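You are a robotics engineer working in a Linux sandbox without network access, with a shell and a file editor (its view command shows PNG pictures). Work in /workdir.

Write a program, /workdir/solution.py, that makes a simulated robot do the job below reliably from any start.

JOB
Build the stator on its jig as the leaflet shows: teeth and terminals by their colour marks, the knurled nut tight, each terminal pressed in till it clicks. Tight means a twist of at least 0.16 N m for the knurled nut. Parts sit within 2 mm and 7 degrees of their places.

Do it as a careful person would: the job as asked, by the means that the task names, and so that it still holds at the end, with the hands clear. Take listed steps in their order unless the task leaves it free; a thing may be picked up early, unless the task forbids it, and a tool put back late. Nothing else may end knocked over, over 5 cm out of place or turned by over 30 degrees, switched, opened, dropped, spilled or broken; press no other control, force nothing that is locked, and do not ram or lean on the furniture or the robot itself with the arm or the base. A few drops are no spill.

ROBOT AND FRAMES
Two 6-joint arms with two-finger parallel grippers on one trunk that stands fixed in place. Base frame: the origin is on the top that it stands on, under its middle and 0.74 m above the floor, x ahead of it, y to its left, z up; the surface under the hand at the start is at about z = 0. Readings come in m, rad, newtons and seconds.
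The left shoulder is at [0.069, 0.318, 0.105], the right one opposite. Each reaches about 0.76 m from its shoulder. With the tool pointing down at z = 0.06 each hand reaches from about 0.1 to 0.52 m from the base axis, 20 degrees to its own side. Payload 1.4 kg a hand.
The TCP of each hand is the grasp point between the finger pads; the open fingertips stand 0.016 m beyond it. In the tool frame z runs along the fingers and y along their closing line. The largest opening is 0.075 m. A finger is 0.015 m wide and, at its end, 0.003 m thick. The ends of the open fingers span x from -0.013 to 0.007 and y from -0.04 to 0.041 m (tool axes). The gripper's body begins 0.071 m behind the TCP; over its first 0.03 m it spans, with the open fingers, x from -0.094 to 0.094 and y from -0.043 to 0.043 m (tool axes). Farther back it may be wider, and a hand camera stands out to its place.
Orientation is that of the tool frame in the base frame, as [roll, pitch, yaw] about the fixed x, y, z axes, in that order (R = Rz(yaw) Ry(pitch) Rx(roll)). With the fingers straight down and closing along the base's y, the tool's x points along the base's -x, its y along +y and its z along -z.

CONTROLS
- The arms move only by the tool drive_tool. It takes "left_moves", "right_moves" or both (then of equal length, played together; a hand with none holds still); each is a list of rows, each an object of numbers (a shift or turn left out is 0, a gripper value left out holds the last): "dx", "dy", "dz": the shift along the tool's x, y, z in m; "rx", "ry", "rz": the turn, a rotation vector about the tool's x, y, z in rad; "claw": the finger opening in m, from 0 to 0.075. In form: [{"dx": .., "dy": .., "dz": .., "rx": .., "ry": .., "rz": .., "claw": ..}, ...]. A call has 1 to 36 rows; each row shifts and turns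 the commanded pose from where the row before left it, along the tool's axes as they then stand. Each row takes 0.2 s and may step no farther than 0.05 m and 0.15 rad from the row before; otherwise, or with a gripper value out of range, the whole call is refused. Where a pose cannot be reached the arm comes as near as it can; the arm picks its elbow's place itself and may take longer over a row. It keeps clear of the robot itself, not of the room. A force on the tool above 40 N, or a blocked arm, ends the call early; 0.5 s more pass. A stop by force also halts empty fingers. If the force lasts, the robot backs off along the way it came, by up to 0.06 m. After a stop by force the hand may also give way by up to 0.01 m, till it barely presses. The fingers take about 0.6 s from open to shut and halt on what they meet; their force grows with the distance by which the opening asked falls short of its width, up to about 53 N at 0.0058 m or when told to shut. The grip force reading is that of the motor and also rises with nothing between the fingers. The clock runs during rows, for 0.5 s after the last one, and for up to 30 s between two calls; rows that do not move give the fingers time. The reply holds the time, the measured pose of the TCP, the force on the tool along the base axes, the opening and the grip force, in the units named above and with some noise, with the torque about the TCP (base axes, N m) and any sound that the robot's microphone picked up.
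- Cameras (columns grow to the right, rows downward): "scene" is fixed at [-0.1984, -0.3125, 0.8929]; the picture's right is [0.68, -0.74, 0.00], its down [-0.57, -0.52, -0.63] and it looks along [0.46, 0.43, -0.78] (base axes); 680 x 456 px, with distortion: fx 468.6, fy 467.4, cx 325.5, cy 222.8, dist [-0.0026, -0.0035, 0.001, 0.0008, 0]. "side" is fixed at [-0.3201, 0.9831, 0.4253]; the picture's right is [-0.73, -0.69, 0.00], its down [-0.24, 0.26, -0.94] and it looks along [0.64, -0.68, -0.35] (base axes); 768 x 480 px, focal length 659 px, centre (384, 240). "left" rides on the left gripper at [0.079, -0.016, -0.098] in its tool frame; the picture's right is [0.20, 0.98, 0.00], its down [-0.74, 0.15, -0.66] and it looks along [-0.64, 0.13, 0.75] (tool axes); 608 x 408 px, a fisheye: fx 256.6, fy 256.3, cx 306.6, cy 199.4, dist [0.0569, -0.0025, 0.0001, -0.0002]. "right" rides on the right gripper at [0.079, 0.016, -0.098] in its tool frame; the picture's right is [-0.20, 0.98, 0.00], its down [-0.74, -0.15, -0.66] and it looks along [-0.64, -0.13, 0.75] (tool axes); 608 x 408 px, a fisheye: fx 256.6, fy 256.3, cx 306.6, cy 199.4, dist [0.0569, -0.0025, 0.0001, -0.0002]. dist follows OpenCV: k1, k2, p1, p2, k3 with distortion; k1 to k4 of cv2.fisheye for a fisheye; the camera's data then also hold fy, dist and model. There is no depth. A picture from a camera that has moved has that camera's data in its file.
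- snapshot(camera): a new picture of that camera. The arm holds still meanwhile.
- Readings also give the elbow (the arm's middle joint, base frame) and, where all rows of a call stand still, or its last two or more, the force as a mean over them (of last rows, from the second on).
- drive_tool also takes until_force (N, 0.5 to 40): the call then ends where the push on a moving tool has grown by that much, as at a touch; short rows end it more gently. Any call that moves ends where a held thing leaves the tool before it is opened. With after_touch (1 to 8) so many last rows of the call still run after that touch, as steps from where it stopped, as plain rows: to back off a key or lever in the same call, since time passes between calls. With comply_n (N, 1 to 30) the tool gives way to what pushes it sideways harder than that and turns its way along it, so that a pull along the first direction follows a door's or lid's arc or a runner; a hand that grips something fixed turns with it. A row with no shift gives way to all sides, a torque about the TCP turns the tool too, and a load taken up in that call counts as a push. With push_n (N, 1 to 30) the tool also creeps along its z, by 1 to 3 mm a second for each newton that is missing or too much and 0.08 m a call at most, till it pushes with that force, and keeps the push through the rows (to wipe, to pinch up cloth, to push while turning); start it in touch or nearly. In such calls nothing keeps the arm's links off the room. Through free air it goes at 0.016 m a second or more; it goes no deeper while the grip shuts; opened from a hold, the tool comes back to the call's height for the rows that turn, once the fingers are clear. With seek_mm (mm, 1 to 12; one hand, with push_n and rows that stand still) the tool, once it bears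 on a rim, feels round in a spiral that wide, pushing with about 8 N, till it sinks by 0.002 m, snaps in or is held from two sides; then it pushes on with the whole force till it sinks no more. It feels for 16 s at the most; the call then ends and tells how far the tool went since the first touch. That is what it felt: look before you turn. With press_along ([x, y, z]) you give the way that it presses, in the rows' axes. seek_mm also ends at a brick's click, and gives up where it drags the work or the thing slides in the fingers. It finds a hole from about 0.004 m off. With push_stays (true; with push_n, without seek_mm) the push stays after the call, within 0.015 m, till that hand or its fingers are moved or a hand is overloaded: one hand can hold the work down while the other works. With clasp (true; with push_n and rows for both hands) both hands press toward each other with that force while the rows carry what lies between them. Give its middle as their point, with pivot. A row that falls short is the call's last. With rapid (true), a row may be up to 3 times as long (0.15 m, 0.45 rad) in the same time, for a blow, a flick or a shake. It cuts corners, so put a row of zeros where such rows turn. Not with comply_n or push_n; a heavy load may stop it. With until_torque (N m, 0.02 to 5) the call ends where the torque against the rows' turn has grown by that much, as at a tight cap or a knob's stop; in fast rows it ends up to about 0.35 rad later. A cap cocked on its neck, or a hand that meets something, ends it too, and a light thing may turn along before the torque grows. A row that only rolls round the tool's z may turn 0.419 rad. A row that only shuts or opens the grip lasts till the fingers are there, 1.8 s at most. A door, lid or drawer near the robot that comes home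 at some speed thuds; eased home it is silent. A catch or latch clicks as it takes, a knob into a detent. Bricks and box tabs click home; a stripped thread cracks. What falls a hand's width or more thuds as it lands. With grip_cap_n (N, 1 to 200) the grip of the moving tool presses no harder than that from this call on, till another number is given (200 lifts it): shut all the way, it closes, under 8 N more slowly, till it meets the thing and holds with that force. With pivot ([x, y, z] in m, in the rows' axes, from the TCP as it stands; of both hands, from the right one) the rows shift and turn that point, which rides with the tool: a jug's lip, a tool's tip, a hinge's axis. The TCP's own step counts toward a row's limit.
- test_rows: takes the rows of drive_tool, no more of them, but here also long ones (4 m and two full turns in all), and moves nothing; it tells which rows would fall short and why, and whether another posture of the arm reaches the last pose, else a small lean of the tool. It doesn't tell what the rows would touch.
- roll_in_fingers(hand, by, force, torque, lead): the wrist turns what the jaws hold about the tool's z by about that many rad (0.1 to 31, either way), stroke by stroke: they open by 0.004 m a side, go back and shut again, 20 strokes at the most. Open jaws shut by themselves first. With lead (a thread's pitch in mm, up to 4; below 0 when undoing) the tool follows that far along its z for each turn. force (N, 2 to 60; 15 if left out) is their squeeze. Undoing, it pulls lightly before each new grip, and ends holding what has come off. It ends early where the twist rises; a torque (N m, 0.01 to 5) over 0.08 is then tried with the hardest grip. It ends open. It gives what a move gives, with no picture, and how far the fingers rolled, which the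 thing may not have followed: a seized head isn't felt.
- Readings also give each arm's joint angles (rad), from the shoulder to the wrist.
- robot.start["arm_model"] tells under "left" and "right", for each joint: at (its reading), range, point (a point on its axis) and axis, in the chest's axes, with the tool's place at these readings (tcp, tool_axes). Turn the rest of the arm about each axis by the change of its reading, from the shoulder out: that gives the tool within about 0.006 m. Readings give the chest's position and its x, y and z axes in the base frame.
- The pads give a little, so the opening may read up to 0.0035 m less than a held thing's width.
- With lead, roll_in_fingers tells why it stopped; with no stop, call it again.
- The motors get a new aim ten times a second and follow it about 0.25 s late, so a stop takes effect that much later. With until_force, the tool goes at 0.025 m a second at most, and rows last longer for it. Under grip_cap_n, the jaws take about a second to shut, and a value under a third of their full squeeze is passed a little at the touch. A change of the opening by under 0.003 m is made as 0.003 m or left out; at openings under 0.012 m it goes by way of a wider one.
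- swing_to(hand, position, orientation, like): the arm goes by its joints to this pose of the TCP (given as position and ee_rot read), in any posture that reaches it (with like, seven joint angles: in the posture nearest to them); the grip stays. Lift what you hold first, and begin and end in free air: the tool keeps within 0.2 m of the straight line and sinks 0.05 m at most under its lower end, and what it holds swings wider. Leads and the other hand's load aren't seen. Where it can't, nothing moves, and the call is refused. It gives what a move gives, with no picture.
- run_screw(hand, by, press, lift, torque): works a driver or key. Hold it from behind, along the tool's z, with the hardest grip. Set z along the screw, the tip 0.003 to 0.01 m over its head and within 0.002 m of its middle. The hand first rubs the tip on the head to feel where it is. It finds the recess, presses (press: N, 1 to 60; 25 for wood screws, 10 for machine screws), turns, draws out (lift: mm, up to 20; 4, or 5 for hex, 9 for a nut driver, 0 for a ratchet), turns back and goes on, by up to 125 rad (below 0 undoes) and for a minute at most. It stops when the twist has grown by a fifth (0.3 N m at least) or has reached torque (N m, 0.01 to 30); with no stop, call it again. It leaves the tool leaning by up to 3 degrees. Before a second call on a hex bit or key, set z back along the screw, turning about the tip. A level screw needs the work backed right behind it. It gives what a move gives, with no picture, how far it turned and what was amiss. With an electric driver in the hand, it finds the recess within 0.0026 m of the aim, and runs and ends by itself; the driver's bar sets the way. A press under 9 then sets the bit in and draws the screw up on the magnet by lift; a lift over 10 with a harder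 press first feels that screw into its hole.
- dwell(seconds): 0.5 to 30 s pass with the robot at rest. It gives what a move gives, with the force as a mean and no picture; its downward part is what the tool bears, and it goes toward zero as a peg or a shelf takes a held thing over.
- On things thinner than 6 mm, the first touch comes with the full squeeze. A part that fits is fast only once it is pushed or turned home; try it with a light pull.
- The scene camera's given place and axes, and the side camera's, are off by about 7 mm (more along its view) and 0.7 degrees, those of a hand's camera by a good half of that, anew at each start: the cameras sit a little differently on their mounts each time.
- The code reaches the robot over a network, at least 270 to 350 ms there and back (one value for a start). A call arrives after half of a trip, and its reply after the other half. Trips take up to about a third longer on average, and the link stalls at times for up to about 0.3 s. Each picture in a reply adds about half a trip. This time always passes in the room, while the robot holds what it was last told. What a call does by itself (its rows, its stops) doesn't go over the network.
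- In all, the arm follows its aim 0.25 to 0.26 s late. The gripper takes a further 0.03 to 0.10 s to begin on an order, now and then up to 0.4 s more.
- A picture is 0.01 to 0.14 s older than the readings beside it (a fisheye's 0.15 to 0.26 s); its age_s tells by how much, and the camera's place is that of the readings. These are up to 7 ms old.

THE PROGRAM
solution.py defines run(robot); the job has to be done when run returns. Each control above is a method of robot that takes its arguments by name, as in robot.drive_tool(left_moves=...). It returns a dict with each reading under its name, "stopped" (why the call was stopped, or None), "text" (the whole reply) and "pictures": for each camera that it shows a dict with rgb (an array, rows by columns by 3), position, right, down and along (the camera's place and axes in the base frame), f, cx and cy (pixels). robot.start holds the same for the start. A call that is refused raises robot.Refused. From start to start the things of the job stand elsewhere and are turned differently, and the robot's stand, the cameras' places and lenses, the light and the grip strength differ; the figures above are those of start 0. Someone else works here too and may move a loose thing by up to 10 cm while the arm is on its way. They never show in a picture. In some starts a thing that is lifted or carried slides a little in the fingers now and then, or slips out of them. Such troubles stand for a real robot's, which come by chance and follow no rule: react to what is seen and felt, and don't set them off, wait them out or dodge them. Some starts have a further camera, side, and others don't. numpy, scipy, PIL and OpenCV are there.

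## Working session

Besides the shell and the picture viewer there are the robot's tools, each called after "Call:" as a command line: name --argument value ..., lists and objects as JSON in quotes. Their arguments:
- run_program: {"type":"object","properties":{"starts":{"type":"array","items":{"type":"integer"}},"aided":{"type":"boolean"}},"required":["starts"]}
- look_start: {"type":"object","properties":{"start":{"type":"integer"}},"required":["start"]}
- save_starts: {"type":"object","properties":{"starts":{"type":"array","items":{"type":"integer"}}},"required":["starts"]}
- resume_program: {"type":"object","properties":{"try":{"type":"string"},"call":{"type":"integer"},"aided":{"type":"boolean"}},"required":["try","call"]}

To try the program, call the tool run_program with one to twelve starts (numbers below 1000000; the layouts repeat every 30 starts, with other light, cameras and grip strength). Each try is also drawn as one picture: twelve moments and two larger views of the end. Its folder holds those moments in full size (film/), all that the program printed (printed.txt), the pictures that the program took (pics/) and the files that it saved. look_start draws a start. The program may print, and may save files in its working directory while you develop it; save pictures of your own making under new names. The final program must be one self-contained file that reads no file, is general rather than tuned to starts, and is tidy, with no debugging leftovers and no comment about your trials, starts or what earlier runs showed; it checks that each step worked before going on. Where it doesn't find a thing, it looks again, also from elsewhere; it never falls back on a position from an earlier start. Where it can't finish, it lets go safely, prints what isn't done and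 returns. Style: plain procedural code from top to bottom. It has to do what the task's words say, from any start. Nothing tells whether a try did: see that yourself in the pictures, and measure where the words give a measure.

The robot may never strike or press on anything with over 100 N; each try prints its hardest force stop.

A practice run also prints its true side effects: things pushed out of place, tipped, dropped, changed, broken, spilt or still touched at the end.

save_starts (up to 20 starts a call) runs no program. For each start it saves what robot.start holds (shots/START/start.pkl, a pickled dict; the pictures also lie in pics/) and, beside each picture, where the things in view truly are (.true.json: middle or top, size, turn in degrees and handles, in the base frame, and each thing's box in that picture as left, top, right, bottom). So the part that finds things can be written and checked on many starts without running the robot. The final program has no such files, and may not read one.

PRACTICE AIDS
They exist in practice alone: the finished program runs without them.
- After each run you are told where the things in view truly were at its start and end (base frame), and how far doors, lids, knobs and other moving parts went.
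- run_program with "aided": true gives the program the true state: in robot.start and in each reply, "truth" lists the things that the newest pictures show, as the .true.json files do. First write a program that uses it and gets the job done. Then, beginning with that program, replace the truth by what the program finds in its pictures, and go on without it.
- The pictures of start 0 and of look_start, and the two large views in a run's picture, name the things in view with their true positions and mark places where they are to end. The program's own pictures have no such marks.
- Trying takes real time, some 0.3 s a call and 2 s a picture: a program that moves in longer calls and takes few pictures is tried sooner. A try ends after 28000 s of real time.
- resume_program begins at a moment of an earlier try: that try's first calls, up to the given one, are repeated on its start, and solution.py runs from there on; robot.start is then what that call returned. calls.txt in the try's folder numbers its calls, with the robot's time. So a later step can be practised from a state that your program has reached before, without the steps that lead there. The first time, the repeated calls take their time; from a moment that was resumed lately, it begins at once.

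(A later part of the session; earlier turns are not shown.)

```bash
cd /workdir && cat src/f_motion.py src/g_survey.py
```

```text
# ---------------------------------------------------------------- keeping clear

THINGS = []       # the parts of the job
FIXTURES = []     # what else stands on the table
ARM = {hand: dict(opening=0.075, holds=None, grip=None, sag=np.zeros(6), way=np.zeros(6), push=0.0) for hand in SIDE}
FINGER = shape(fingers(0.0, [TIP])[:1], 4 * MM), shape(fingers(0.0, [ROOT])[:1], 9 * MM)
FINGER_BALLS = np.concatenate([np.c_[points, np.full(len(points), radius)] for part, radius in zip(FINGER, (0, 2 * MM))
                               for points in (part['edges'][:, 0], part['skin'], part['corners'][0])])
PALM_BALLS = np.r_[grid([-0.08, -0.046, -0.012], [-0.028, 0, 0.028], [-0.075], [0.023]),
                   [[-0.044, 0, -0.12, 0.036], [0.035, 0, -0.125, 0.02], [0.082, 0.016, -0.112, 0.02], [0.082, -0.016, -0.112, 0.02]]]


def body(solids, pose):
    return dict(model=shape(solids, 10 * MM), pose=pose)


def hand_balls(opening, rough=False):
    finger = FINGER_BALLS[::6] + [0, 0, 0, 3 * MM] if rough else FINGER_BALLS
    finger = finger + [0, opening / 2, 0, 0]
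    return np.r_[finger, finger * [1, -1, 1, 1], PALM_BALLS]


def true_links(hand, q):
    return [foot_error(hand, ERROR[hand]) @ frame for frame in links(hand, q + ERROR[hand][:6])]


def link_balls(frames):
    """Balls along the upper arm (the first five), the forearm and the wrist."""
    shoulder, elbow, pitch, wrist, _ = frames
    points = [apply(shoulder, grid([0], [0], np.linspace(0, 0.264, 5))), apply(elbow, grid(np.linspace(0.06, 0.2, 3), [0], [0.05])),
              apply(pitch, grid([0], [0], [0, -0.04])), apply(wrist, np.zeros((1, 3)))]
    return np.concatenate(points, -2), np.r_[[0.04] * 8, 0.048, 0.048, 0.045]


def gap_to(bodies, points, radii=0.0, enough=0.03):
    """For each set of balls (sets x balls x 3), its least distance from the bodies."""
    radii = np.broadcast_to(radii, points.shape[:2])
    gap = np.full(points.shape[:2], enough)
    low, high = (points - radii[..., None]).min((0, 1)) - enough, (points + radii[..., None]).max((0, 1)) + enough
    for other in bodies:
        corners = apply(other['pose'], np.concatenate(other['model']['corners']))
        if (corners.min(0) > high).any() or (corners.max(0) < low).any():
            continue
        near = np.maximum(corners.min(0) - points, points - corners.max(0)).max(-1) < np.minimum(gap + radii, radii + enough)
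        planes = other['model']['planes']
        depth = apply(inv(other['pose']), points[near]) @ planes[..., :3].reshape(-1, 3).T + planes[..., 3].ravel()
        gap[near] = np.minimum(gap[near], depth.reshape(-1, *planes.shape[:2]).max(2).min(1) - radii[near])
    return gap.min(1)


def surroundings(*without):
    held = [arm['holds'] for arm in ARM.values()]
    return FIXTURES + [t for t in THINGS if t['pose'] is not None and not any(t is other for other in (*held, *without))]


def clearance(hand, q, opening, bodies, load=None, rough=False, floor=0.0):
    """For each posture, how near the arm, the hand and its load come to the bodies, the table and the arm itself."""
    frames, balls = true_links(hand, q), hand_balls(opening, rough)
    arm, arm_radii = link_balls(frames)
    if load is not None:
        balls = np.r_[np.c_[load, np.zeros(len(load))], balls]
    points, radii = np.concatenate([apply(frames[-1], balls[:, :3]), arm[:, 5:]], 1), np.r_[balls[:, 3], arm_radii[5:]]
    palm = slice(-len(PALM_BALLS) - 6, -6)
    own = norm(points[:, palm, None] - arm[:, None, :5], axis=-1) - radii[palm, None] - arm_radii[:5]
    return np.min([gap_to(bodies, points, radii), (points[..., 2] - radii).min(1) - floor, own.min((1, 2))], axis=0)


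def other_hand(hand):
    return 'left' if hand == 'right' else 'right'


def gap_between_arms(hand, q, other_q):
    sets = []
    for name, joints in ((hand, q), (other_hand(hand), other_q[None])):
        frames = true_links(name, joints)
        arm, radii = link_balls(frames)
        tool = apply(frames[-1], np.array([[-0.04, 0, -0.07], [0.08, 0, -0.1], [0, 0, 0.01]]))
        sets.append((np.concatenate([arm, tool], 1), np.r_[radii, 0.08, 0.03, 0.06]))
    (mine, my_radii), (theirs, their_radii) = sets
    return (norm(mine[:, :, None] - theirs[0], axis=-1) - my_radii[:, None] - their_radii).min((1, 2))


def load_points(hand):
    thing = ARM[hand]['holds']
    return None if thing is None else apply(ARM[hand]['grip'], thing['model']['outer'])


# ---------------------------------------------------------------- moving

ROW_KEYS = ('dx', 'dy', 'dz', 'rx', 'ry', 'rz')
OVER_TEETH, OVER_ALL = 0.072, 0.13
CRUISE = dict(height=OVER_ALL)    # the hands travel above things that may have been moved or not seen yet
FRICTION = np.array([2.4, 4.8, 3.4, 2.5, 2.3, 2.2]) / 1000    # the angle by which each moving joint trails its aim
STIFFNESS = np.array([80, 80, 80, 10, 10, 10])    # of the joints, in N m per rad
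SOUNDS = []


class Mishap(Exception):
    """A step went otherwise than planned and has to be planned anew."""


def read_joints(reply, hand):
    T = shift(*reply[hand + '_position'])
    T[:3, :3] = Rotation.from_euler('xyz', reply[hand + '_ee_rot']).as_matrix()
    return inverse(hand, T)


def note(reply, hand, guided=False):
    """Take in a reply. After a stop, or a move that the robot guided itself, its command is only roughly known."""
    arm = ARM[hand]
    arm.update(joints=read_joints(reply, hand), width=reply[hand + '_grip_width'], reply=reply)
    SOUNDS.append(reply.get('heard') or '')
    if guided or reply.get('stopped') or 'out of reach' in reply.get('text', ''):
        arm.update(aim=arm['joints'], sent=arm['joints'], push=0.0, adrift=True)
    if arm['holds'] and arm['opening'] == 0 and arm['width'] < 3 * MM:
        thing, arm['holds'] = arm['holds'], None
        thing.update(pose=None, near=here(hand)[:3, 3], sure=False)
        raise Mishap(f"the {thing['name']} has slipped out of the fingers")
    return reply


def here(hand):
    return tool_pose(hand, ARM[hand]['joints'])


def rows_between(poses):
    return [dict(zip(ROW_KEYS, map(float, step))) for step in untwist(inv(poses[:-1]) @ poses[1:])]


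def send(robot, hand, rows, **options):
    for first in range(0, len(rows), 36):
        try:
            reply = note(robot.drive_tool(**{hand + '_moves': rows[first:first + 36]}, **options), hand)
        except robot.Refused as refusal:
            note(ARM[hand]['reply'], hand, guided=True)
            raise Mishap(f'a move was refused: {refusal}')
        if reply['stopped']:
            break
    return reply


def drive(robot, hand, postures, opening=None, touching=False, push=0.0, **options):
    """Drive through these postures, one a row, making up for the joints' sag and friction. In free air the sag is measured anew.
    opening: taken up half way. push: how hard the held thing is pressed down; it is built up or let off before the move."""
    arm, aims = ARM[hand], [ARM[hand]['sent']]
    ramp = np.linspace(arm['push'], push, 1 + int(np.ceil(abs(push - arm['push']) / 4)))[1:]
    postures = np.clip(np.r_[np.tile(arm['aim'], (len(ramp), 1)), postures], LOW + 0.01, HIGH - 0.01)
    steps = np.diff(np.r_[[arm['joints']], postures], axis=0)
    steps[0] *= np.abs(steps[0]) > 0.0012
    for posture, step, force in zip(postures, steps, np.r_[ramp, np.full(len(postures), push)]):
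        arm['way'] = np.clip(arm['way'] + step / 0.0008, -1, 1)
        lead = FRICTION * arm['way'] - arm['sag'] + (force * pressing(hand, posture) if force else 0)
        aims.append(np.clip(posture + lead, LOW + 0.002, HIGH - 0.002))
    poses = forward(hand, np.array(aims))
    steps_of_tool = untwist(inv(poses[:-1]) @ poses[1:])
    pieces = np.ceil(np.maximum(norm(steps_of_tool[:, :3], axis=1) / 0.049, norm(steps_of_tool[:, 3:], axis=1) / 0.149) + 1e-9).astype(int)
    poses = forward(hand, np.concatenate([aims[:1]] + [np.linspace(a, b, n + (n > 1) + 1)[1:] for a, b, n in zip(aims, aims[1:], pieces)]))
    rows = rows_between(poses) + [dict(dx=0.0)]
    if opening is not None:
        rows[len(rows) // 2]['claw'] = arm['opening'] = float(opening)
    arm.update(aim=postures[-1], sent=aims[-1], push=push)
    reply = send(robot, hand, rows, **options)
    SPY.servo.append((hand, touching, arm['holds'] and arm['holds']['kind'], arm['aim'], arm['sent'], arm['joints'], arm['way'], arm['sag'], steps[-3:], np.abs(steps).sum(0)))
    if not touching and not len(ramp):
        arm['sag'] = np.clip(arm['sag'] + (arm['joints'] - arm['aim']) * (1.0 if np.abs(steps).sum() > 0.3 else 0.6), -0.035, 0.035)
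    return reply


def pressing(hand, q):
    """How far each joint's command has to lead to press the held thing straight down with one newton."""
    heights = (tool_pose(hand, q + 1e-5 * np.eye(7, 6)) @ ARM[hand]['grip'])[:, 2, 3]
    return (heights[6] - heights[:6]) / 1e-5 / STIFFNESS


def anchor(robot, hand):
    """Give the robot's command a known pose again."""
    arm = ARM[hand]
    aim = np.clip(arm['joints'] - arm['sag'], LOW + 0.01, HIGH - 0.01)
    T = forward(hand, aim)
    try:
        note(robot.swing_to(hand=hand, position=T[:3, 3].tolist(), orientation=Rotation.from_matrix(T[:3, :3]).as_euler('xyz').tolist(),
                            like=[float(q) for q in arm['reply'][hand + '_joint angles']]), hand)
        arm.update(aim=arm['joints'], sent=aim, adrift=False)
    except robot.Refused:
        pass


def timed(hand, path, speed):
    """Postures along a fine path, a row's time apart, setting off and arriving gently."""
    poses = forward(hand, path)
    steps = untwist(inv(poses[:-1]) @ poses[1:])
    rows = np.maximum(norm(steps[:, :3], axis=1) / (0.2 * speed), norm(steps[:, 3:], axis=1) / min(0.14, 1.2 * speed))
    rows = np.r_[0, np.cumsum(rows + 1e-9)]
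    count = int(np.ceil(rows[-1] + 1.2))
    pace = np.minimum(np.minimum(np.arange(count) + 1, count - np.arange(count) - 0.3) / 2, 1)
    while pace.sum() < rows[-1]:
        pace = np.insert(pace, len(pace) // 2, 1)
    return np.stack([np.interp(np.cumsum(pace) / pace.sum() * rows[-1], rows, q) for q in path.T], 1)


def through(corners, step=0.05):
    """A fine path through these postures, straight in the joints."""
    legs = [np.linspace(a, b, 2 + int(np.abs((b - a) * [1, 1, 1, 0.7, 0.7, 0.4]).max() / step))[1:] for a, b in zip(corners, corners[1:])]
    return np.concatenate([corners[:1]] + legs)


def perches(hand, q):
    """A posture and ever higher ones above it, drawn in and leaning out as far as need be."""
    T, found = forward(hand, q), [q]
    outward = rz(-SIDE[hand] * q[0])
    radius = (inv(foot(hand) @ outward) @ T)[0, 3]
    for rise, pull in ((0.025, 0.0), (0.05, 0.1), (0.08, 0.3), (0.11, 0.6), (0.15, 1.0)):
        place = shift(*T[:3, 3]) @ outward @ shift((0.27 - radius) * pull, 0, rise)
        options = inverse(hand, place @ ry(-np.arange(0, 1.2, 0.06)) @ inv(shift(*T[:3, 3]) @ outward) @ T)
        found += list(options[slack(options) > 0.03][:1])
    return found


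def route(hand, goal, opening):
    """The shortest way to a posture that keeps clear of everything, else the widest one."""
    start, bodies, load = ARM[hand]['aim'], surroundings(), load_points(hand)
    ups, downs = perches(hand, start), perches(hand, goal)
    underside = hand_balls(opening, True)[:, :3] if load is None else np.r_[hand_balls(opening, True)[:, :3], load]
    best = (-np.inf, None)
    for i, j in sorted(grid(range(len(ups)), range(len(downs))).tolist(), key=lambda pair: sum(pair) + 0.3 * max(pair)):
        path = through(np.array([start, ups[i], downs[j], goal]))
        tools = tool_pose(hand, path)
        from_ends, heights = tools[:, None, :3, 3] - tools[[0, -1], :3, 3], apply(tools, underside)[..., 2].min(1)
        margin = 0.2 * (heights + 5 * MM - np.minimum(CRUISE['height'], (heights[[0, -1]] + 0.6 * norm(from_ends[..., :2], axis=2)).min(1))).min()
        if margin > best[0]:
            gaps = np.minimum(clearance(hand, path, opening, bodies, load, True, -0.005), gap_between_arms(hand, path, ARM[other_hand(hand)]['aim']))
            margin = min(margin, (gaps - np.minimum(0.02, (gaps[[0, -1]] + 0.15 * norm(from_ends, axis=2)).min(1) - 2 * MM)).min())
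            best = max(best, (margin, path), key=lambda way: way[0])
        if best[0] >= 0:
            break
    return best[1], best[0]


def travel(robot, hand, goal, opening=None, speed=0.22):
    """Go to a posture through free air. False if the arm doesn't get there."""
    for _ in range(3 if np.isfinite(goal).all() else 0):
        if ARM[hand]['adrift']:
            anchor(robot, hand)
        path, margin = route(hand, goal, max(ARM[hand]['opening'], opening or 0))
        reply = drive(robot, hand, timed(hand, path, speed), opening)
        dbg('   travel', hand, round(margin * 1e3, 1), mm(inv(forward(hand, goal)) @ forward(hand, ARM[hand]['joints'])), (ARM[hand]['sag'] * 1e3).round())
        if reply['stopped']:
            CRUISE['height'] = OVER_ALL
        elif norm((forward(hand, ARM[hand]['joints']) - forward(hand, goal))[:3, 3]) < 0.012:
            return True
    return False


def allowed(robot, hand, postures):
    """Whether the robot, which keeps well clear of itself, lets the arm travel to these postures."""
    path = route(hand, postures[0], ARM[hand]['opening'])[0]
    poses = forward(hand, np.r_[[ARM[hand]['sent']], path[np.linspace(0, len(path) - 1, 12).astype(int)[1:]], postures[1:]])
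    return 'would meet' not in robot.test_rows(**{hand + '_moves': rows_between(poses)})['text']


def go_to(robot, hand, pose, opening=None):
    """Travel to a pose of the tool, with the other arm out of the way."""
    park(robot, other_hand(hand))
    if not travel(robot, hand, joints_for(hand, pose), opening):
        raise Mishap(f"the {hand} hand doesn't get to its place")


def glide(robot, hand, *poses, speed=0.08, **options):
    """Move the tool in short straight lines through these true poses."""
    corners = np.array([ARM[hand]['aim']] + [joints_for(hand, T) for T in poses])
    corners = corners[np.isfinite(corners).all(1)]
    path = [corners[:1]]
    for a, b in zip(forward(hand, corners), forward(hand, corners[1:])):
        path.append(inverse(hand, a @ twist(np.outer(untwist(inv(a) @ b), np.linspace(0.1, 1, 10)))))
    path = np.concatenate(path)
    path = np.clip(path[np.isfinite(path).all(1)], LOW + 0.002, HIGH - 0.002)
    return drive(robot, hand, timed(hand, path, speed) if len(path) > 1 else path, **options)


def home_in(robot, hand, pose, within=0.7 * MM, tries=3, speed=0.05, point=(0.0, 0.0, 0.01)):
    """Move to a pose and correct till a point in the tool frame has come to rest near enough to its place."""
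    for _ in range(tries):
        glide(robot, hand, pose, speed=speed)
        miss = apply(here(hand), np.array(point)) - apply(pose, np.array(point))
        dbg('   home', (miss * 1e3).round(1))
        if norm(miss * [1, 1, 0.6]) < within:
            break
    return norm(miss)


def set_opening(robot, hand, opening):
    ARM[hand]['opening'] = opening
    return send(robot, hand, [dict(claw=float(opening)), dict(dx=0.0)])


def look(robot, hand):
    return make_view(hand, robot.snapshot(camera=hand)['pictures'][hand], ARM[hand]['joints'], ARM[hand]['width'])


def posture(hand, heading, radius, height, lean):
    """The tool at a heading (outward is positive) and distance from the arm's foot, leaning out."""
    return inverse(hand, foot(hand) @ rz(heading * SIDE[hand]) @ shift(radius, 0, height) @ ry(-lean) @ DOWN)


def parked(hand):
    return posture(hand, 0.9, 0.24, 0.2, 0.3)


def park(robot, hand):
    if np.abs(parked(hand) - ARM[hand]['aim']).max() > 0.05:
        travel(robot, hand, parked(hand))


# ---------------------------------------------------------------- the survey

SWEEP = [(1.1, 0.16, 0.16, 0.0), (0.3, 0.16, 0.16, 0.0), (-0.45, 0.16, 0.16, 0.0), (-1.2, 0.16, 0.16, 0.0),
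         (-1.0, 0.3, 0.21, 0.3), (-0.35, 0.3, 0.21, 0.3), (0.3, 0.3, 0.21, 0.3), (0.95, 0.3, 0.21, 0.3)]


def calibration_postures(hand, jig, count):
    """Postures as unlike one another as can be, from which the hand's camera sees the jig."""
    facing = -SIDE[hand] * np.arctan2(*(inv(foot(hand)) @ jig)[[1, 0], 3])
    q = np.random.default_rng(0).uniform([facing - 0.8, -0.6, 0.5, -0.2, 0.8, -1.9], [facing + 0.8, 1.0, 2.3, 1.46, 2.35, 1.9], (30000, 6))
    tool = forward(hand, q)
    camera = tool @ mount(hand)
    distance = norm(camera[:, :3, 3] - jig[:3, 3], axis=1)
    fair = (camera[:, 2, 3] > 0.5 * distance) & (tool[:, 2, 2] < -0.6) & (tool[:, 2, 3] < 0.3) & (tool[:, 1, 3] * SIDE[hand] > -0.08)
    q, camera, distance = q[fair], camera[fair], distance[fair]
    fair = sample(cv2.erode(open_pixels(hand, 0.075), np.ones((25, 25))), project(apply(inv(camera) @ jig, MARKS))).sum(1) > 10.5
    q, distance = q[fair], distance[fair]
    fair = clearance(hand, q, 0.075, FIXTURES, rough=True, floor=OVER_ALL - 0.02) > 0.02
    q = q[fair][np.argsort(distance[fair])[:120]]
    chosen = list(q[:1])
    while 0 < len(chosen) < count:
        chosen.append(q[norm((q[:, None] - chosen) * [1, 1, 1, 1, 1.3, 0.5], axis=2).min(1).argmax()])
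    return sorted(chosen, key=lambda q: q[5])


def robot_fixtures():
    """The trunk, whose pole leans back, and the arms' feet."""
    trunk = [rod(51, 0, 46, sides=16), box(-36, 36, 36, 46, 64), rod(33, 64, 100, sides=16), np.r_[rod(22, 90, 100, sides=12), rod(22, 440, 450, -120, sides=12)]]
    stand = [box(-42, 28, 101, 0, 4), rod(33, 0, 60, sides=16), lathe([(33, 55), (44, 80), (44, 130)], sides=16)]
    return [body([(corners, DARK) for corners in solids], pose) for solids, pose in ((trunk, np.eye(4)), (stand, foot('left')), (stand, foot('right')))]


def sweep(robot, astray):
    """Pictures of the whole table from both hands, with the jig's marks in them."""
    views = []
    for hand in SIDE:
        park(robot, other_hand(hand))
        for heading, *place in SWEEP:
            travel(robot, hand, posture(hand, heading + astray, *place))
            views.append(look(robot, hand))
            views[-1]['marks'] = find_marks(views[-1])
    return views


def survey(robot):
    """Find the jig, calibrate the arms on it, and find the things. False if the jig doesn't show."""
    FIXTURES[:] = robot_fixtures() + [body([(box(465, 700, 900, 0, 450), DARK)], np.eye(4))]
    for hand in SIDE:
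        note(robot.start, hand, guided=True)
    for hand in SIDE:
        glide(robot, hand, tool_pose(hand, posture(hand, -ARM[hand]['aim'][0], 0.24, 0.19, 0.2)), speed=0.15, opening=0.075)
    views = []
    for astray in (0.0, 0.2, -0.2):
        views += sweep(robot, astray)
        if any(view['marks'] for view in views):
            break
    else:
        return False
    tools = {hand: measure_fingertips(hand, [v for v in views if v['hand'] == hand])[0] for hand in SIDE}
    jig, _ = calibrate(views, tools)
    for hand in SIDE:
        park(robot, other_hand(hand))
        for goal in calibration_postures(hand, jig, 7):
            travel(robot, hand, goal)
            views.append(look(robot, hand))
            views[-1]['marks'] = find_marks(views[-1])
    jig, misfit = calibrate(views, tools)
    dbg('jig', jig[:2, 3], misfit)
    balance_colours([develop(view) for view in views], jig)
    views = [develop(view) for view in views]
    JIG['pose'], LEAFLET['pose'] = jig, find_leaflet(views, jig)
    FIXTURES[:] = robot_fixtures() + [JIG, FIXTURES[-1] if LEAFLET['pose'] is None else LEAFLET]
    list_things()
    find_things(views, jig[:2, 3], TABLE)
    if any(t['pose'] is None for t in THINGS):
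        search(robot, views)
    CRUISE['height'] = OVER_TEETH
    return True
```

```bash
cd /workdir && cat src/h_planning.py src/i_handling.py
```

```text
# ---------------------------------------------------------------- grips, and which hand takes a thing where

HOVER = 0.025
ELBOW_ROOM = 0.012    # how much wider than a thing the fingers open to take it
TOOTH_FACES = [(0, 0, 0.0127, 0.01, 0.0255), (np.pi, 0, 0.0087, 0.0195, 0.0255),    # turn, offset, top, depth and width of a hold on each side
               (np.pi / 2, 0.002, 0.0127, 0.017, 0.0214), (-np.pi / 2, 0.002, 0.0127, 0.017, 0.0214)]
PAD = np.array([(x, 0, 15.7 - up) for up in range(30) for x in np.arange(6.7, -4.2 - 0.92 * up, -0.9)]) * MM

# a small thing in a tight corner is taken askew, by up to 30 degrees, and turns flat to the pads as they shut
SKEWS = shift(z=0.011) @ twist(np.array([[0, 0, 0, angle * np.cos(a), 0, angle * np.sin(a)] for angle in np.radians([0, 10, 20, 30])
                                         for a in around(12 if angle else 1)]).T) @ shift(z=-0.011)


STAND_GUARDS = [body([(lathe([(20, -108), (40, -92), (50, -65), (50, 65), (40, 92), (20, 108)], sides=12), DARK)],
                     foot(hand) @ shift(z=0.047) @ rx(np.pi / 2)) for hand in SIDE]


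def pinch(places, degrees, depth, width, cost=0.0, best=15, final=True):
    """Grips that reach depth down from the top of each place and close along its y, tilted about that line."""
    tilts = np.radians(degrees)
    turned = DOWN @ ry(-tilts)
    pads = apply(turned, PAD)
    lowest = pads[..., 2].min(1)
    aside = np.average(pads[..., 0], 1, pads[..., 2] < lowest[:, None] + depth)
    tools = compose(places, shift(-aside, 0, -depth - lowest) @ turned)
    costs = np.resize(cost + 0.4 * (tilts - np.radians(best)) ** 2, len(tools))
    return [dict(tool=tool, width=width, cost=c, final=final) for tool, c in zip(tools, costs)]


def list_grips(kind):
    """The ways to hold a kind of thing; only the final ones will do to build it in."""
    tilts, both, crosswise = np.arange(-20, 55, 10), rz(around(2)), rz(around(2) + np.pi / 2)
    if kind == 'tooth':
        head = shift(z=0.0605)
        grips = (pinch(head @ crosswise, np.arange(-5, 40, 10), 0.0095, 0.0129)
                 + pinch(head @ crosswise, [-50, -40, -30, -20, 45, 55, 65], 0.0095, 0.0129, final=False)
                 + pinch(head @ both, np.arange(-55, 70, 10), 0.009, 0.0143, 0.1, final=False))
        for up, x, top, depth, width in TOOTH_FACES:
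            face = shift(x) @ rz(up) @ ry(np.pi / 2) @ shift(z=top)
            grips += pinch(shift(z=0.036) @ face @ both, np.arange(-50, 55, 10), depth, width, 0.15, final=False)
            grips += pinch(shift(z=0.03025) @ face @ crosswise, [-20, 0, 20, 40], 0.018, 0.0605, 0.6, final=False)
        return grips
    if kind == 'terminal':
        belly = shift(-0.006, 0, 0.0205) @ ry(-np.pi / 2)
        return (pinch(belly @ rz(np.pi), [44, 47, 50], 0.0105, 0.0117, best=50) + pinch(belly @ both, np.arange(-35, 50, 10), 0.0105, 0.0117, final=False)
                + pinch(shift(z=-0.0032) @ belly @ crosswise, np.arange(-35, 50, 10), 0.0105, 0.0346, 0.6, final=False))
    if kind == 'sleeve':
        return (pinch(compose(both @ shift(0.074, 0, 0.03), both), tilts, 0.02, 0.014)
                + pinch(compose(rz(around(12)) @ shift(0, 0.0558, 0.03), both), tilts, 0.02, 0.0063, 0.1, final=False))
    top, depth, width = dict(mandrel=(0.0645, 0.011, 0.0228), board=(0.0153, 0.0105, 0.0362), nut=(0.0204, 0.013, 0.0292))[kind]
    boss = shift(z=top) @ rz(around(24 if kind == 'board' else 12))
    if kind == 'nut':
        either_end, belly = np.r_[boss, rx(np.pi) @ rz(around(12))], shift(-0.0146, 0, 0.0125) @ ry(-np.pi / 2)
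        return (pinch(boss, [0], depth, width, best=0) + pinch(belly @ both, np.arange(-30, 40, 10), 0.021, width, final=False)
                + pinch(either_end, [-40, -35, -15, 5, 15, 25, 35, 50, 55], depth, width, final=False))
    return pinch(boss, tilts, depth, width) + pinch(boss, tilts + 5, depth, width, final=False)


def usable_grips(thing):
    """The grips at which the hand touches the thing with its pads alone, as arrays."""
    model = thing['model']
    if 'grips' not in model:
        grips = [g for g in list_grips(thing['kind']) for balls in [np.r_[hand_balls(g['width'] + 3 * MM), hand_balls(g['width'] + ELBOW_ROOM + 3 * MM)]]
                 if gap_to([dict(model=model, pose=inv(g['tool']))], balls[None, :, :3], balls[:, 3])[0] > 0]
        model['grips'] = {key: np.array([g[key] for g in grips]) for key in grips[0]}
    return model['grips']


def ease(q):
    """How far a posture is from the joints' limits, from the stretched arm and from one so folded that the hand meets it."""
    folded = q[..., 2] + 0.51 * q[..., 3] + 0.25 * np.exp(-q[..., 5] ** 2)
    return np.minimum(slack(q), np.nan_to_num(np.minimum(q[..., 2] - 0.42, 3.22 - folded), nan=-1.0))


def free_spots(thing, count=45):
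    """Poses, spread over the table, in which a thing could be set down for a while."""
    cells = grid(np.arange(0.13, 0.47, 0.015), JIG['pose'][1, 3] + np.arange(-0.5, 0.5, 0.015), [0.005])
    cells = cells[np.min([norm(cells - base['pose'][:3, 3], axis=1) for base in robot_fixtures()], axis=0) > 0.19]
    radius = norm(thing['model']['hull'][:, :2], axis=1).max() + (0.04 if thing['kind'] == 'tooth' else 0.015)
    room = gap_to(surroundings(thing), cells[:, None], enough=radius + 0.02) - radius
    fair = room > min(0, np.sort(room)[-3 * count])
    cells, room = cells[fair], room[fair]
    chosen = [room.argmax()]
    while len(chosen) < min(count, len(cells)):
        chosen.append((norm(cells[:, None] - cells[chosen], axis=2).min(1) + room).argmax())
    rests = [FALLEN_TERMINAL if thing['kind'] == 'terminal' else np.eye(4)]
    if thing['kind'] == 'tooth' and not is_upright(thing['pose']):
        rests.append(max((lying(*side) for side in TOOTH_SIDES), key=lambda rest: rest[2, :3] @ thing['pose'][2, :3]))
    if thing['kind'] == 'nut' and not is_upright(thing['pose']):
        rests.append(FALLEN_NUT)
    return compose(shift(*cells[chosen, :2].T), compose(rz(around(12)), np.array(rests)))


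def reach_costs(hand, tools):
    """The cost of reaching tool poses (places x steps on the way there x grips), and the postures."""
    q = joints_for(hand, tools)
    room, distance = ease(q).min(1), norm(tools[:, -1, :, :2, 3] - foot(hand)[:2, 3], axis=-1)
    return np.where(room > 0.03, 0.4 * np.clip(1 - room / 0.2, 0, 1) ** 2 + 0.5 * np.abs(distance - 0.27), np.inf), q


def crowding(hand, q, openings, bodies, least=1.5 * MM):
    """The cost of coming near to the bodies with the hand in these postures (steps x grips x joints)."""
    gaps = np.zeros(len(openings))
    for opening in set(openings):
        these = openings == opening
        gaps[these] = clearance(hand, q[:, these].reshape(-1, 6), opening, bodies, floor=-0.006).reshape(len(q), -1).min(0)
    return np.where(gaps > least, 0.6 * np.clip(1 - (gaps - least) / 0.008, 0, 1) ** 2, np.inf)


def nearness_to_robot(hand, q):
    """The cost of postures that the robot may not allow, with the hand near an arm's stand or near the parked arm."""
    balls = hand_balls(0.03, rough=True)
    gaps = np.minimum(gap_to(STAND_GUARDS, apply(forward(hand, q), balls[:, :3]), balls[:, 3]) + 0.003,
                      gap_between_arms(hand, q, parked(other_hand(hand))) - 0.012)
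    return 100 * np.maximum(0.01 - gaps, 0)


def movable(things):
    return [t for t in things if t.get('kind') not in (None, *FLAT) and not t['fitted']]


def ways_to_take(thing):
    """The poses that a thing may be thought to have, each with a skew of the hand, the room between its fingers and a cost."""
    if thing['kind'] == 'terminal' and is_upright(thing['pose']):
        return [dict(thing=thing, pose=pose, skew=SKEWS[0], room=ELBOW_ROOM, cost=0.0) for pose in thing['pose'] @ rz(around(24))]
    return [dict(thing=thing, pose=thing['pose'], skew=skew, room=room + 0.012 * angle, cost=cost + 0.8 * (angle > 0.01) + 14 * angle ** 2)
            for skew, angle in zip(SKEWS, norm(untwist(SKEWS)[:, 3:], axis=1)) for room, cost in ((ELBOW_ROOM, 0.0), (0.0055, 1.0))]


def cheapest_chain(costs, ends, starts):
    """Carries (hand, from, to, grip) from one of the first places to an end, and their cost; costs are by hand, place and grip."""
    to_go = np.where(ends, 0.0, np.inf)
    for _ in range(4):
        onward = (costs + to_go[:, None])[:, starts:]
        total = 1 + costs + onward.min(1, keepdims=True)
        to_go = np.where(ends, 0.0, total.min((0, 2)))
    node, steps = to_go[:starts].argmin(), []
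    while np.isfinite(to_go[node]) and not ends[node] and len(steps) < 5:
        h, g = np.unravel_index(total[:, node].argmin(), total[:, node].shape)
        steps.append((h, node, starts + onward[h, :, g].argmin(), g))
        node = steps[-1][2]
    return steps, to_go[:starts].min()


def first_carry(things, stops, goals, lead_in, building):
    """The first carry on the cheapest way to bring one of these like things to one of the goals, by way of the stops if need be.
    For building, the way may be blocked by loose things, which the carry then names."""
    grips, hover, starts = usable_grips(things[0]), shift(z=np.array([HOVER, HOVER / 2, 0])), [way for t in things for way in ways_to_take(t)]
    ways = np.r_[hover @ np.r_[[start['pose'] for start in starts], stops][:, None], [[goal @ lead_in, hover[0] @ goal, goal] for goal in goals]]
    skews, rooms = np.tile(np.eye(4), (len(ways), 1, 1)), np.full(len(ways), ELBOW_ROOM)
    skews[:len(starts)], rooms[:len(starts)] = [start['skew'] for start in starts], [start['room'] for start in starts]
    askew, ends = skews[:, 1, 1] < 0.999, np.arange(len(ways)) >= len(ways) - len(goals)
    openings = grips['width'] + np.where(ends & building, 0, rooms)[:, None]
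    costs, postures = map(np.array, zip(*[reach_costs(hand, ways[:, :, None] @ grips['tool'] @ skews[:, None, None]) for hand in SIDE]))
    costs += grips['cost'] / 2
    costs[:, askew[:, None] & grips['final'] | (ends & building)[:, None] & ~grips['final'] | (openings > 0.075)] = np.inf
    for node, start in enumerate(starts):
        costs[:, node] += start['cost']
        for h, g in start['thing']['shunned']:
            costs[h, node] += 1.2 * np.exp(-(norm(grips['tool'] - grips['tool'][g], axis=(1, 2)) / 0.35) ** 2)
    checked = set()
    while (chain := cheapest_chain(costs, ends, len(starts)))[0]:
        (h, first, second, g), thing = chain[0][0], starts[chain[0][0][1]]['thing']
        others, fresh = surroundings(thing), {(h, node) for h, a, b, _ in chain[0] for node in (a, b)} - checked
        if not fresh:
            hand = list(SIDE)[h]
            gaps = [clearance(hand, postures[h, first, :, g], openings[first, g], [t], floor=-1.0).min() for t in movable(others)]
            return dict(starts[first], hand=hand, grip=(h, g), tool=grips['tool'][g], width=grips['width'][g], opening=openings[first, g],
                        target=ways[second, -1], final=ends[second] and building, cost=chain[1],
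                        blocker=movable(others)[np.argmin(gaps)] if min(gaps, default=1) <= 1.5 * MM else None)
        for h, node in fresh:
            usable = np.isfinite(costs[h, node])
            hand_at = list(SIDE)[h], postures[h, node][:, usable], openings[node, usable]
            cost = crowding(*hand_at, others + [thing] * int(askew[node]), -0.5 * MM if ends[node] and building else 1.5 * MM)
            if node < len(starts) and building:
                fixed = [t for t in others if not movable([t])] + [thing] * int(askew[node])
                cost = np.minimum(cost, crowding(*hand_at, fixed) + 2.2)
            costs[h, node, usable] += cost + nearness_to_robot(hand_at[0], hand_at[1][-1])
        checked |= fresh
    return None


def plan(things, goals, lead_in):
    """The next carry for one of these like things: to a goal, to a free spot for a new grip, or of a thing that is in the way."""
    step = first_carry(things, np.zeros((0, 4, 4)), goals, lead_in, True)
    if step is None or step['cost'] > 3.0:
        step = first_carry(things, free_spots(min(things, key=lambda t: middle(t)[2])), goals, lead_in, True)
    if step and step['blocker']:
        spots = free_spots(step['blocker'])
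        spots = spots[norm(spots[:, :3, 3] - middle(step['thing']), axis=1) > 0.13]
        return first_carry([step['blocker']], spots[:0], spots, shift(z=HOVER), False)
    return step
# ---------------------------------------------------------------- taking and putting down

def lose(thing):
    thing.update(pose=None, near=middle(thing), sure=False, fitted=False)


def search(robot, views=()):
    """Look again for the things whose places aren't known: first from nearby, then all over the table."""
    lost = [t for t in THINGS if t['pose'] is None]
    spots = [t['near'] for t in lost if t['near'] is not None]
    centre, views = (spots[0] if spots else JIG['pose'][:3, 3]), list(views)
    stations = [(hand, posture(hand, heading + np.random.uniform(-0.15, 0.15), *place)) for hand in SIDE for heading, *place in SWEEP]
    stations.sort(key=lambda s: norm(apply(forward(*s) @ mount(s[0]), np.array([0, 0, 0.25])) - centre))
    CRUISE['height'] = OVER_ALL
    for group, patch in ((stations[:4], (centre[:2], (0.17, 0.17))), (stations[4:], (JIG['pose'][:2, 3], TABLE))):
        for hand, goal in sorted(group, key=lambda s: (s[0], s[1][0])):
            park(robot, other_hand(hand))
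            travel(robot, hand, goal, 0.075)
            views.append(look(robot, hand))
        find_things(views, *patch)
        dbg('search', [(t['name'], t['pose'] is not None and middle(t).round(3), round(t['merit'], 2)) for t in lost])
        if all(t['pose'] is not None for t in lost if t['near'] is not None) and spots:
            break
    for thing in lost:
        if thing['pose'] is not None and thing['near'] is not None and norm(middle(thing) - thing['near']) > 0.02:
            thing['shunned'] = []
        thing['near'] = None
    CRUISE['height'] = OVER_TEETH


def inspect(robot, hand, thing, unsure=0.005, earlier=()):
    """Look at a resting thing from close by and bring its pose up to date. Gives the picture."""
    before = thing['pose']  # dev
    view = look(robot, hand)
    support, share = settle(thing, [*earlier, view], unsure, True)
    dbg('inspect', thing['name'], support, share, mm(inv(before) @ thing['pose']), truth_near(thing))
    if support < 0.2 or share < max(0.25, 0.75 - support):
        lose(thing)
        raise Mishap(f"the {thing['name']} isn't where it was seen")
    return view


def viewpoint(thing, hands, earlier=()):
    """A hand and its posture for seeing a long thing side-on, and otherwise than the earlier pictures do; None if there is none."""
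    place, options = middle(thing), []
    tools = shift(*place) @ compose(compose(rz(around(12)), ry(np.radians(np.arange(-70, 35, 14)))), DOWN @ shift(z=np.array([-0.045, -0.075])))
    for hand in hands:
        q, sight = joints_for(hand, tools), unit((tools @ mount(hand))[:, :3, 3] - place)
        costs = np.abs(sight @ thing['pose'][:3, 2]) + 8 * norm(tools[:, :3, 3] - place, axis=1) + 2 * norm(place - foot(hand)[:3, 3])
        costs += 0.1 * norm(q - ARM[hand]['aim'], axis=1) + 0.15 * np.random.random(len(q))
        costs -= 30 * gap_to(surroundings(thing), place + sight[:, None] * np.linspace(0.03, 0.11, 9)[:, None], enough=0.015)
        for view in earlier:
            costs += 1.5 * np.exp(-(norm(sight - unit(view['camera'][:3, 3] - place), axis=1) / 0.6) ** 2)
        q, costs = q[ease(q) > 0.1], costs[ease(q) > 0.1]
        if len(q):
            clear = clearance(hand, q, 0.045, surroundings()) > 0.012
            options += zip(costs[clear], [hand] * len(q), q[clear].tolist())
    return min(options)[1:] if options else None


def study(robot, thing):
    """Make sure from two sides how a long thing lies."""
    hands, views = tuple(SIDE), []
    while len(views) < 2 and (found := viewpoint(thing, hands, views)):
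        hand, goal = found
        park(robot, other_hand(hand))
        travel(robot, hand, np.array(goal), 0.045)
        hands, views = [hand], views + [inspect(robot, hand, thing, earlier=views)]
    thing['sure'] = len(views) == 2


def built_in(*without):
    return [(t['model'], t['pose']) for t in THINGS if t['fitted'] and not any(t is other for other in without)]


def regard_load(hand, view, unsure=1.0):
    """Measure how the thing lies in the fingers: near where it was, or farther off if it has slid. False if it doesn't look as it should.
    A terminal shows end-on, so that its lean can't be told and its edges may mislead; only its colour tells that it has slid."""
    arm = ARM[hand]
    model, pose, end_on = arm['holds']['model'], view['tool'] @ arm['grip'], arm['holds']['kind'] == 'terminal'
    spread = np.r_[0.0015, 0.0006, 0.0015, [0.005] * 3 if end_on else [0.012, 0.05, 0.015]]
    poses, supports = zip(*[fit(model, pose, [view], spread * size, view['tool'] @ shift(z=0.011), built_in()) for size in (unsure, 3.0)])
    shares = agreement(model, np.array(poses), [view])[0]
    best = np.argmax((shares + [0.08, 0]) if end_on else (supports + 0.4 * shares + [0.05, 0]))
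    dbg('load', best, np.round(supports, 2), shares.round(2), mm(inv(pose) @ poses[best]))
    arm['grip'] = inv(view['tool']) @ poses[best]
    return supports[best] > 0.15


def fingertip_height(tool):
    return apply(tool, hand_balls(0.02)[:, :3])[:, 2].min()


def held(hand):
    return here(hand) @ ARM[hand]['grip']


def carry(robot, hand, *poses, **options):
    """Move the held thing through these poses."""
    return glide(robot, hand, *[pose @ inv(ARM[hand]['grip']) for pose in poses], **options)


def rise(robot, hand):
    """Lift the hand straight up, till its fingers are above the loose things beside them."""
    tool = here(hand)
    tops = [heights(t).max() for t in movable(surroundings()) if norm((middle(t) - tool[:3, 3])[:2]) < 0.04]
    more = max(tops, default=0.0) + 0.004 - fingertip_height(tool) - HOVER
    glide(robot, hand, *shift(z=HOVER + np.array([0.0, more] if more > 0 else [0.0])) @ tool, speed=0.06)


def touch_down(robot, hand, pose):
    """Lower the tool through a pose till it meets something, by 9 mm too deep at most."""
    home_in(robot, hand, shift(z=0.009) @ pose, 1.5 * MM, 2)
    for depth in (0.0, 0.003, 0.006, 0.009):
        glide(robot, hand, shift(z=-depth) @ pose, speed=0.025, touching=True)
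        dbg('down', depth, (here(hand) - pose)[:3, 3].round(4), ARM[hand]['reply'][hand + '_ft_force'])
        if (here(hand) - pose)[2, 3] + depth > 2.5 * MM:
            break


def confirm(robot, hand, thing, unsure, within):
    """Look whether a thing lies as it was thought to."""
    before = thing['pose']
    inspect(robot, hand, thing, unsure)
    moves = apply(thing['pose'], thing['model']['hull']) - apply(before, thing['model']['hull'])
    if norm(moves, axis=1).max() > 0.012 or norm(moves.mean(0)) > within:
        thing['sure'] = False
        raise Mishap(f"the {thing['name']} lies otherwise than it seemed")


def pick(robot, step):
    """Take a thing as planned and lift it. The grip is shunned till it has worked."""
    hand, thing, arm = step['hand'], step['thing'], ARM[step['hand']]
    tool, askew = step['tool'] @ step['skew'], not np.allclose(step['skew'], np.eye(4))
    thing.update(pose=step['pose'], shunned=thing['shunned'] + [step['grip']])
    park(robot, other_hand(hand))
    if not allowed(robot, hand, joints_for(hand, shift(z=np.array([HOVER, -0.003])) @ thing['pose'] @ tool)):
        raise Mishap(f"the {hand} arm would meet the robot on its way to the {thing['name']}")
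    go_to(robot, hand, shift(z=HOVER) @ thing['pose'] @ tool, step['opening'])
    confirm(robot, hand, thing, 0.005, 0.012)
    grasp = thing['pose'] @ tool
    home_in(robot, hand, shift(z=0.6 * HOVER) @ grasp, 2 * MM)
    if fingertip_height(grasp) < heights(thing).min() + 0.004:
        touch_down(robot, hand, grasp)
        glide(robot, hand, shift(z=0.0 if askew else 0.5 * MM) @ here(hand), speed=0.03, touching=True)
    else:
        home_in(robot, hand, grasp, 1.0 * MM)
    confirm(robot, hand, thing, 0.002, 0.005)
    off = untwist(inv(here(hand)) @ thing['pose'] @ tool)
    dbg('grip off', mm(twist(off)))
    if norm(off[:3]) > 6.5 * MM:
        raise Mishap(f"the fingers don't get round the {thing['name']}")
    set_opening(robot, hand, 0.0)
    dbg('shut', arm['width'], step['width'], arm['reply'][hand + '_grip_force'])
    if abs(arm['width'] + 1 * MM - step['width']) > 3.5 * MM:
        set_opening(robot, hand, step['opening'])
        thing['sure'] = False
        raise Mishap(f"the fingers missed the {thing['name']}")
    arm.update(holds=thing, grip=twist(off * [1, 0, 1, 0, 1, 0]) @ inv(step['tool']))
    glide(robot, hand, shift(z=HOVER) @ grasp, speed=0.06)
    regard_load(hand, look(robot, hand), 2.0 if askew else 1.0)
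    thing['shunned'] = []


def let_go(robot, hand, lift=0.0):
    """Take the load off the arm and open the fingers, at first so little that they steady the thing; then rise from it."""
    arm, pose = ARM[hand], held(hand)
    glide(robot, hand, shift(z=lift) @ here(hand), speed=0.03, touching=True)
    arm['holds']['pose'], arm['holds'] = pose, None
    for opening in arm['width'] + np.array([0.0045, 0.01]):
        set_opening(robot, hand, opening)
    rise(robot, hand)


def put_down(robot, hand, target):
    """Lower the held thing till the table bears it, and let go. A standing tooth tips over easily, but least from a lean toward its back."""
    arm, thing = ARM[hand], ARM[hand]['holds']
    standing = thing['kind'] == 'tooth' and is_upright(target)
    go_to(robot, hand, shift(z=HOVER) @ target @ inv(arm['grip']))
    regard_load(hand, look(robot, hand))
    touch_down(robot, hand, target @ ry(0.04 * standing) @ inv(arm['grip']))
    let_go(robot, hand, 0.8 * MM * standing)
    thing['pose'] = shift(*(thing['pose'] - target)[:3, 3]) @ target
    inspect(robot, hand, thing)


def set_aside(robot, hand):
    """Put the held thing down on the handiest free spot, else back where it was taken."""
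    arm, thing = ARM[hand], ARM[hand]['holds']
    spots = free_spots(thing)
    costs, postures = reach_costs(hand, (shift(z=np.array([HOVER, 0])) @ spots[:, None] @ inv(arm['grip']))[:, :, None])
    usable = np.isfinite(costs[:, 0])
    spots, costs, postures = spots[usable], costs[usable, 0], postures[usable, :, 0].swapaxes(0, 1)
    costs += crowding(hand, postures, np.full(len(spots), arm['width'] + ELBOW_ROOM), surroundings())
    costs += norm(spots[:, :3, 3] - [0.3, 0.2 * SIDE[hand], 0], axis=1)
    put_down(robot, hand, spots[costs.argmin()] if np.isfinite(costs).any() else thing['pose'])
```

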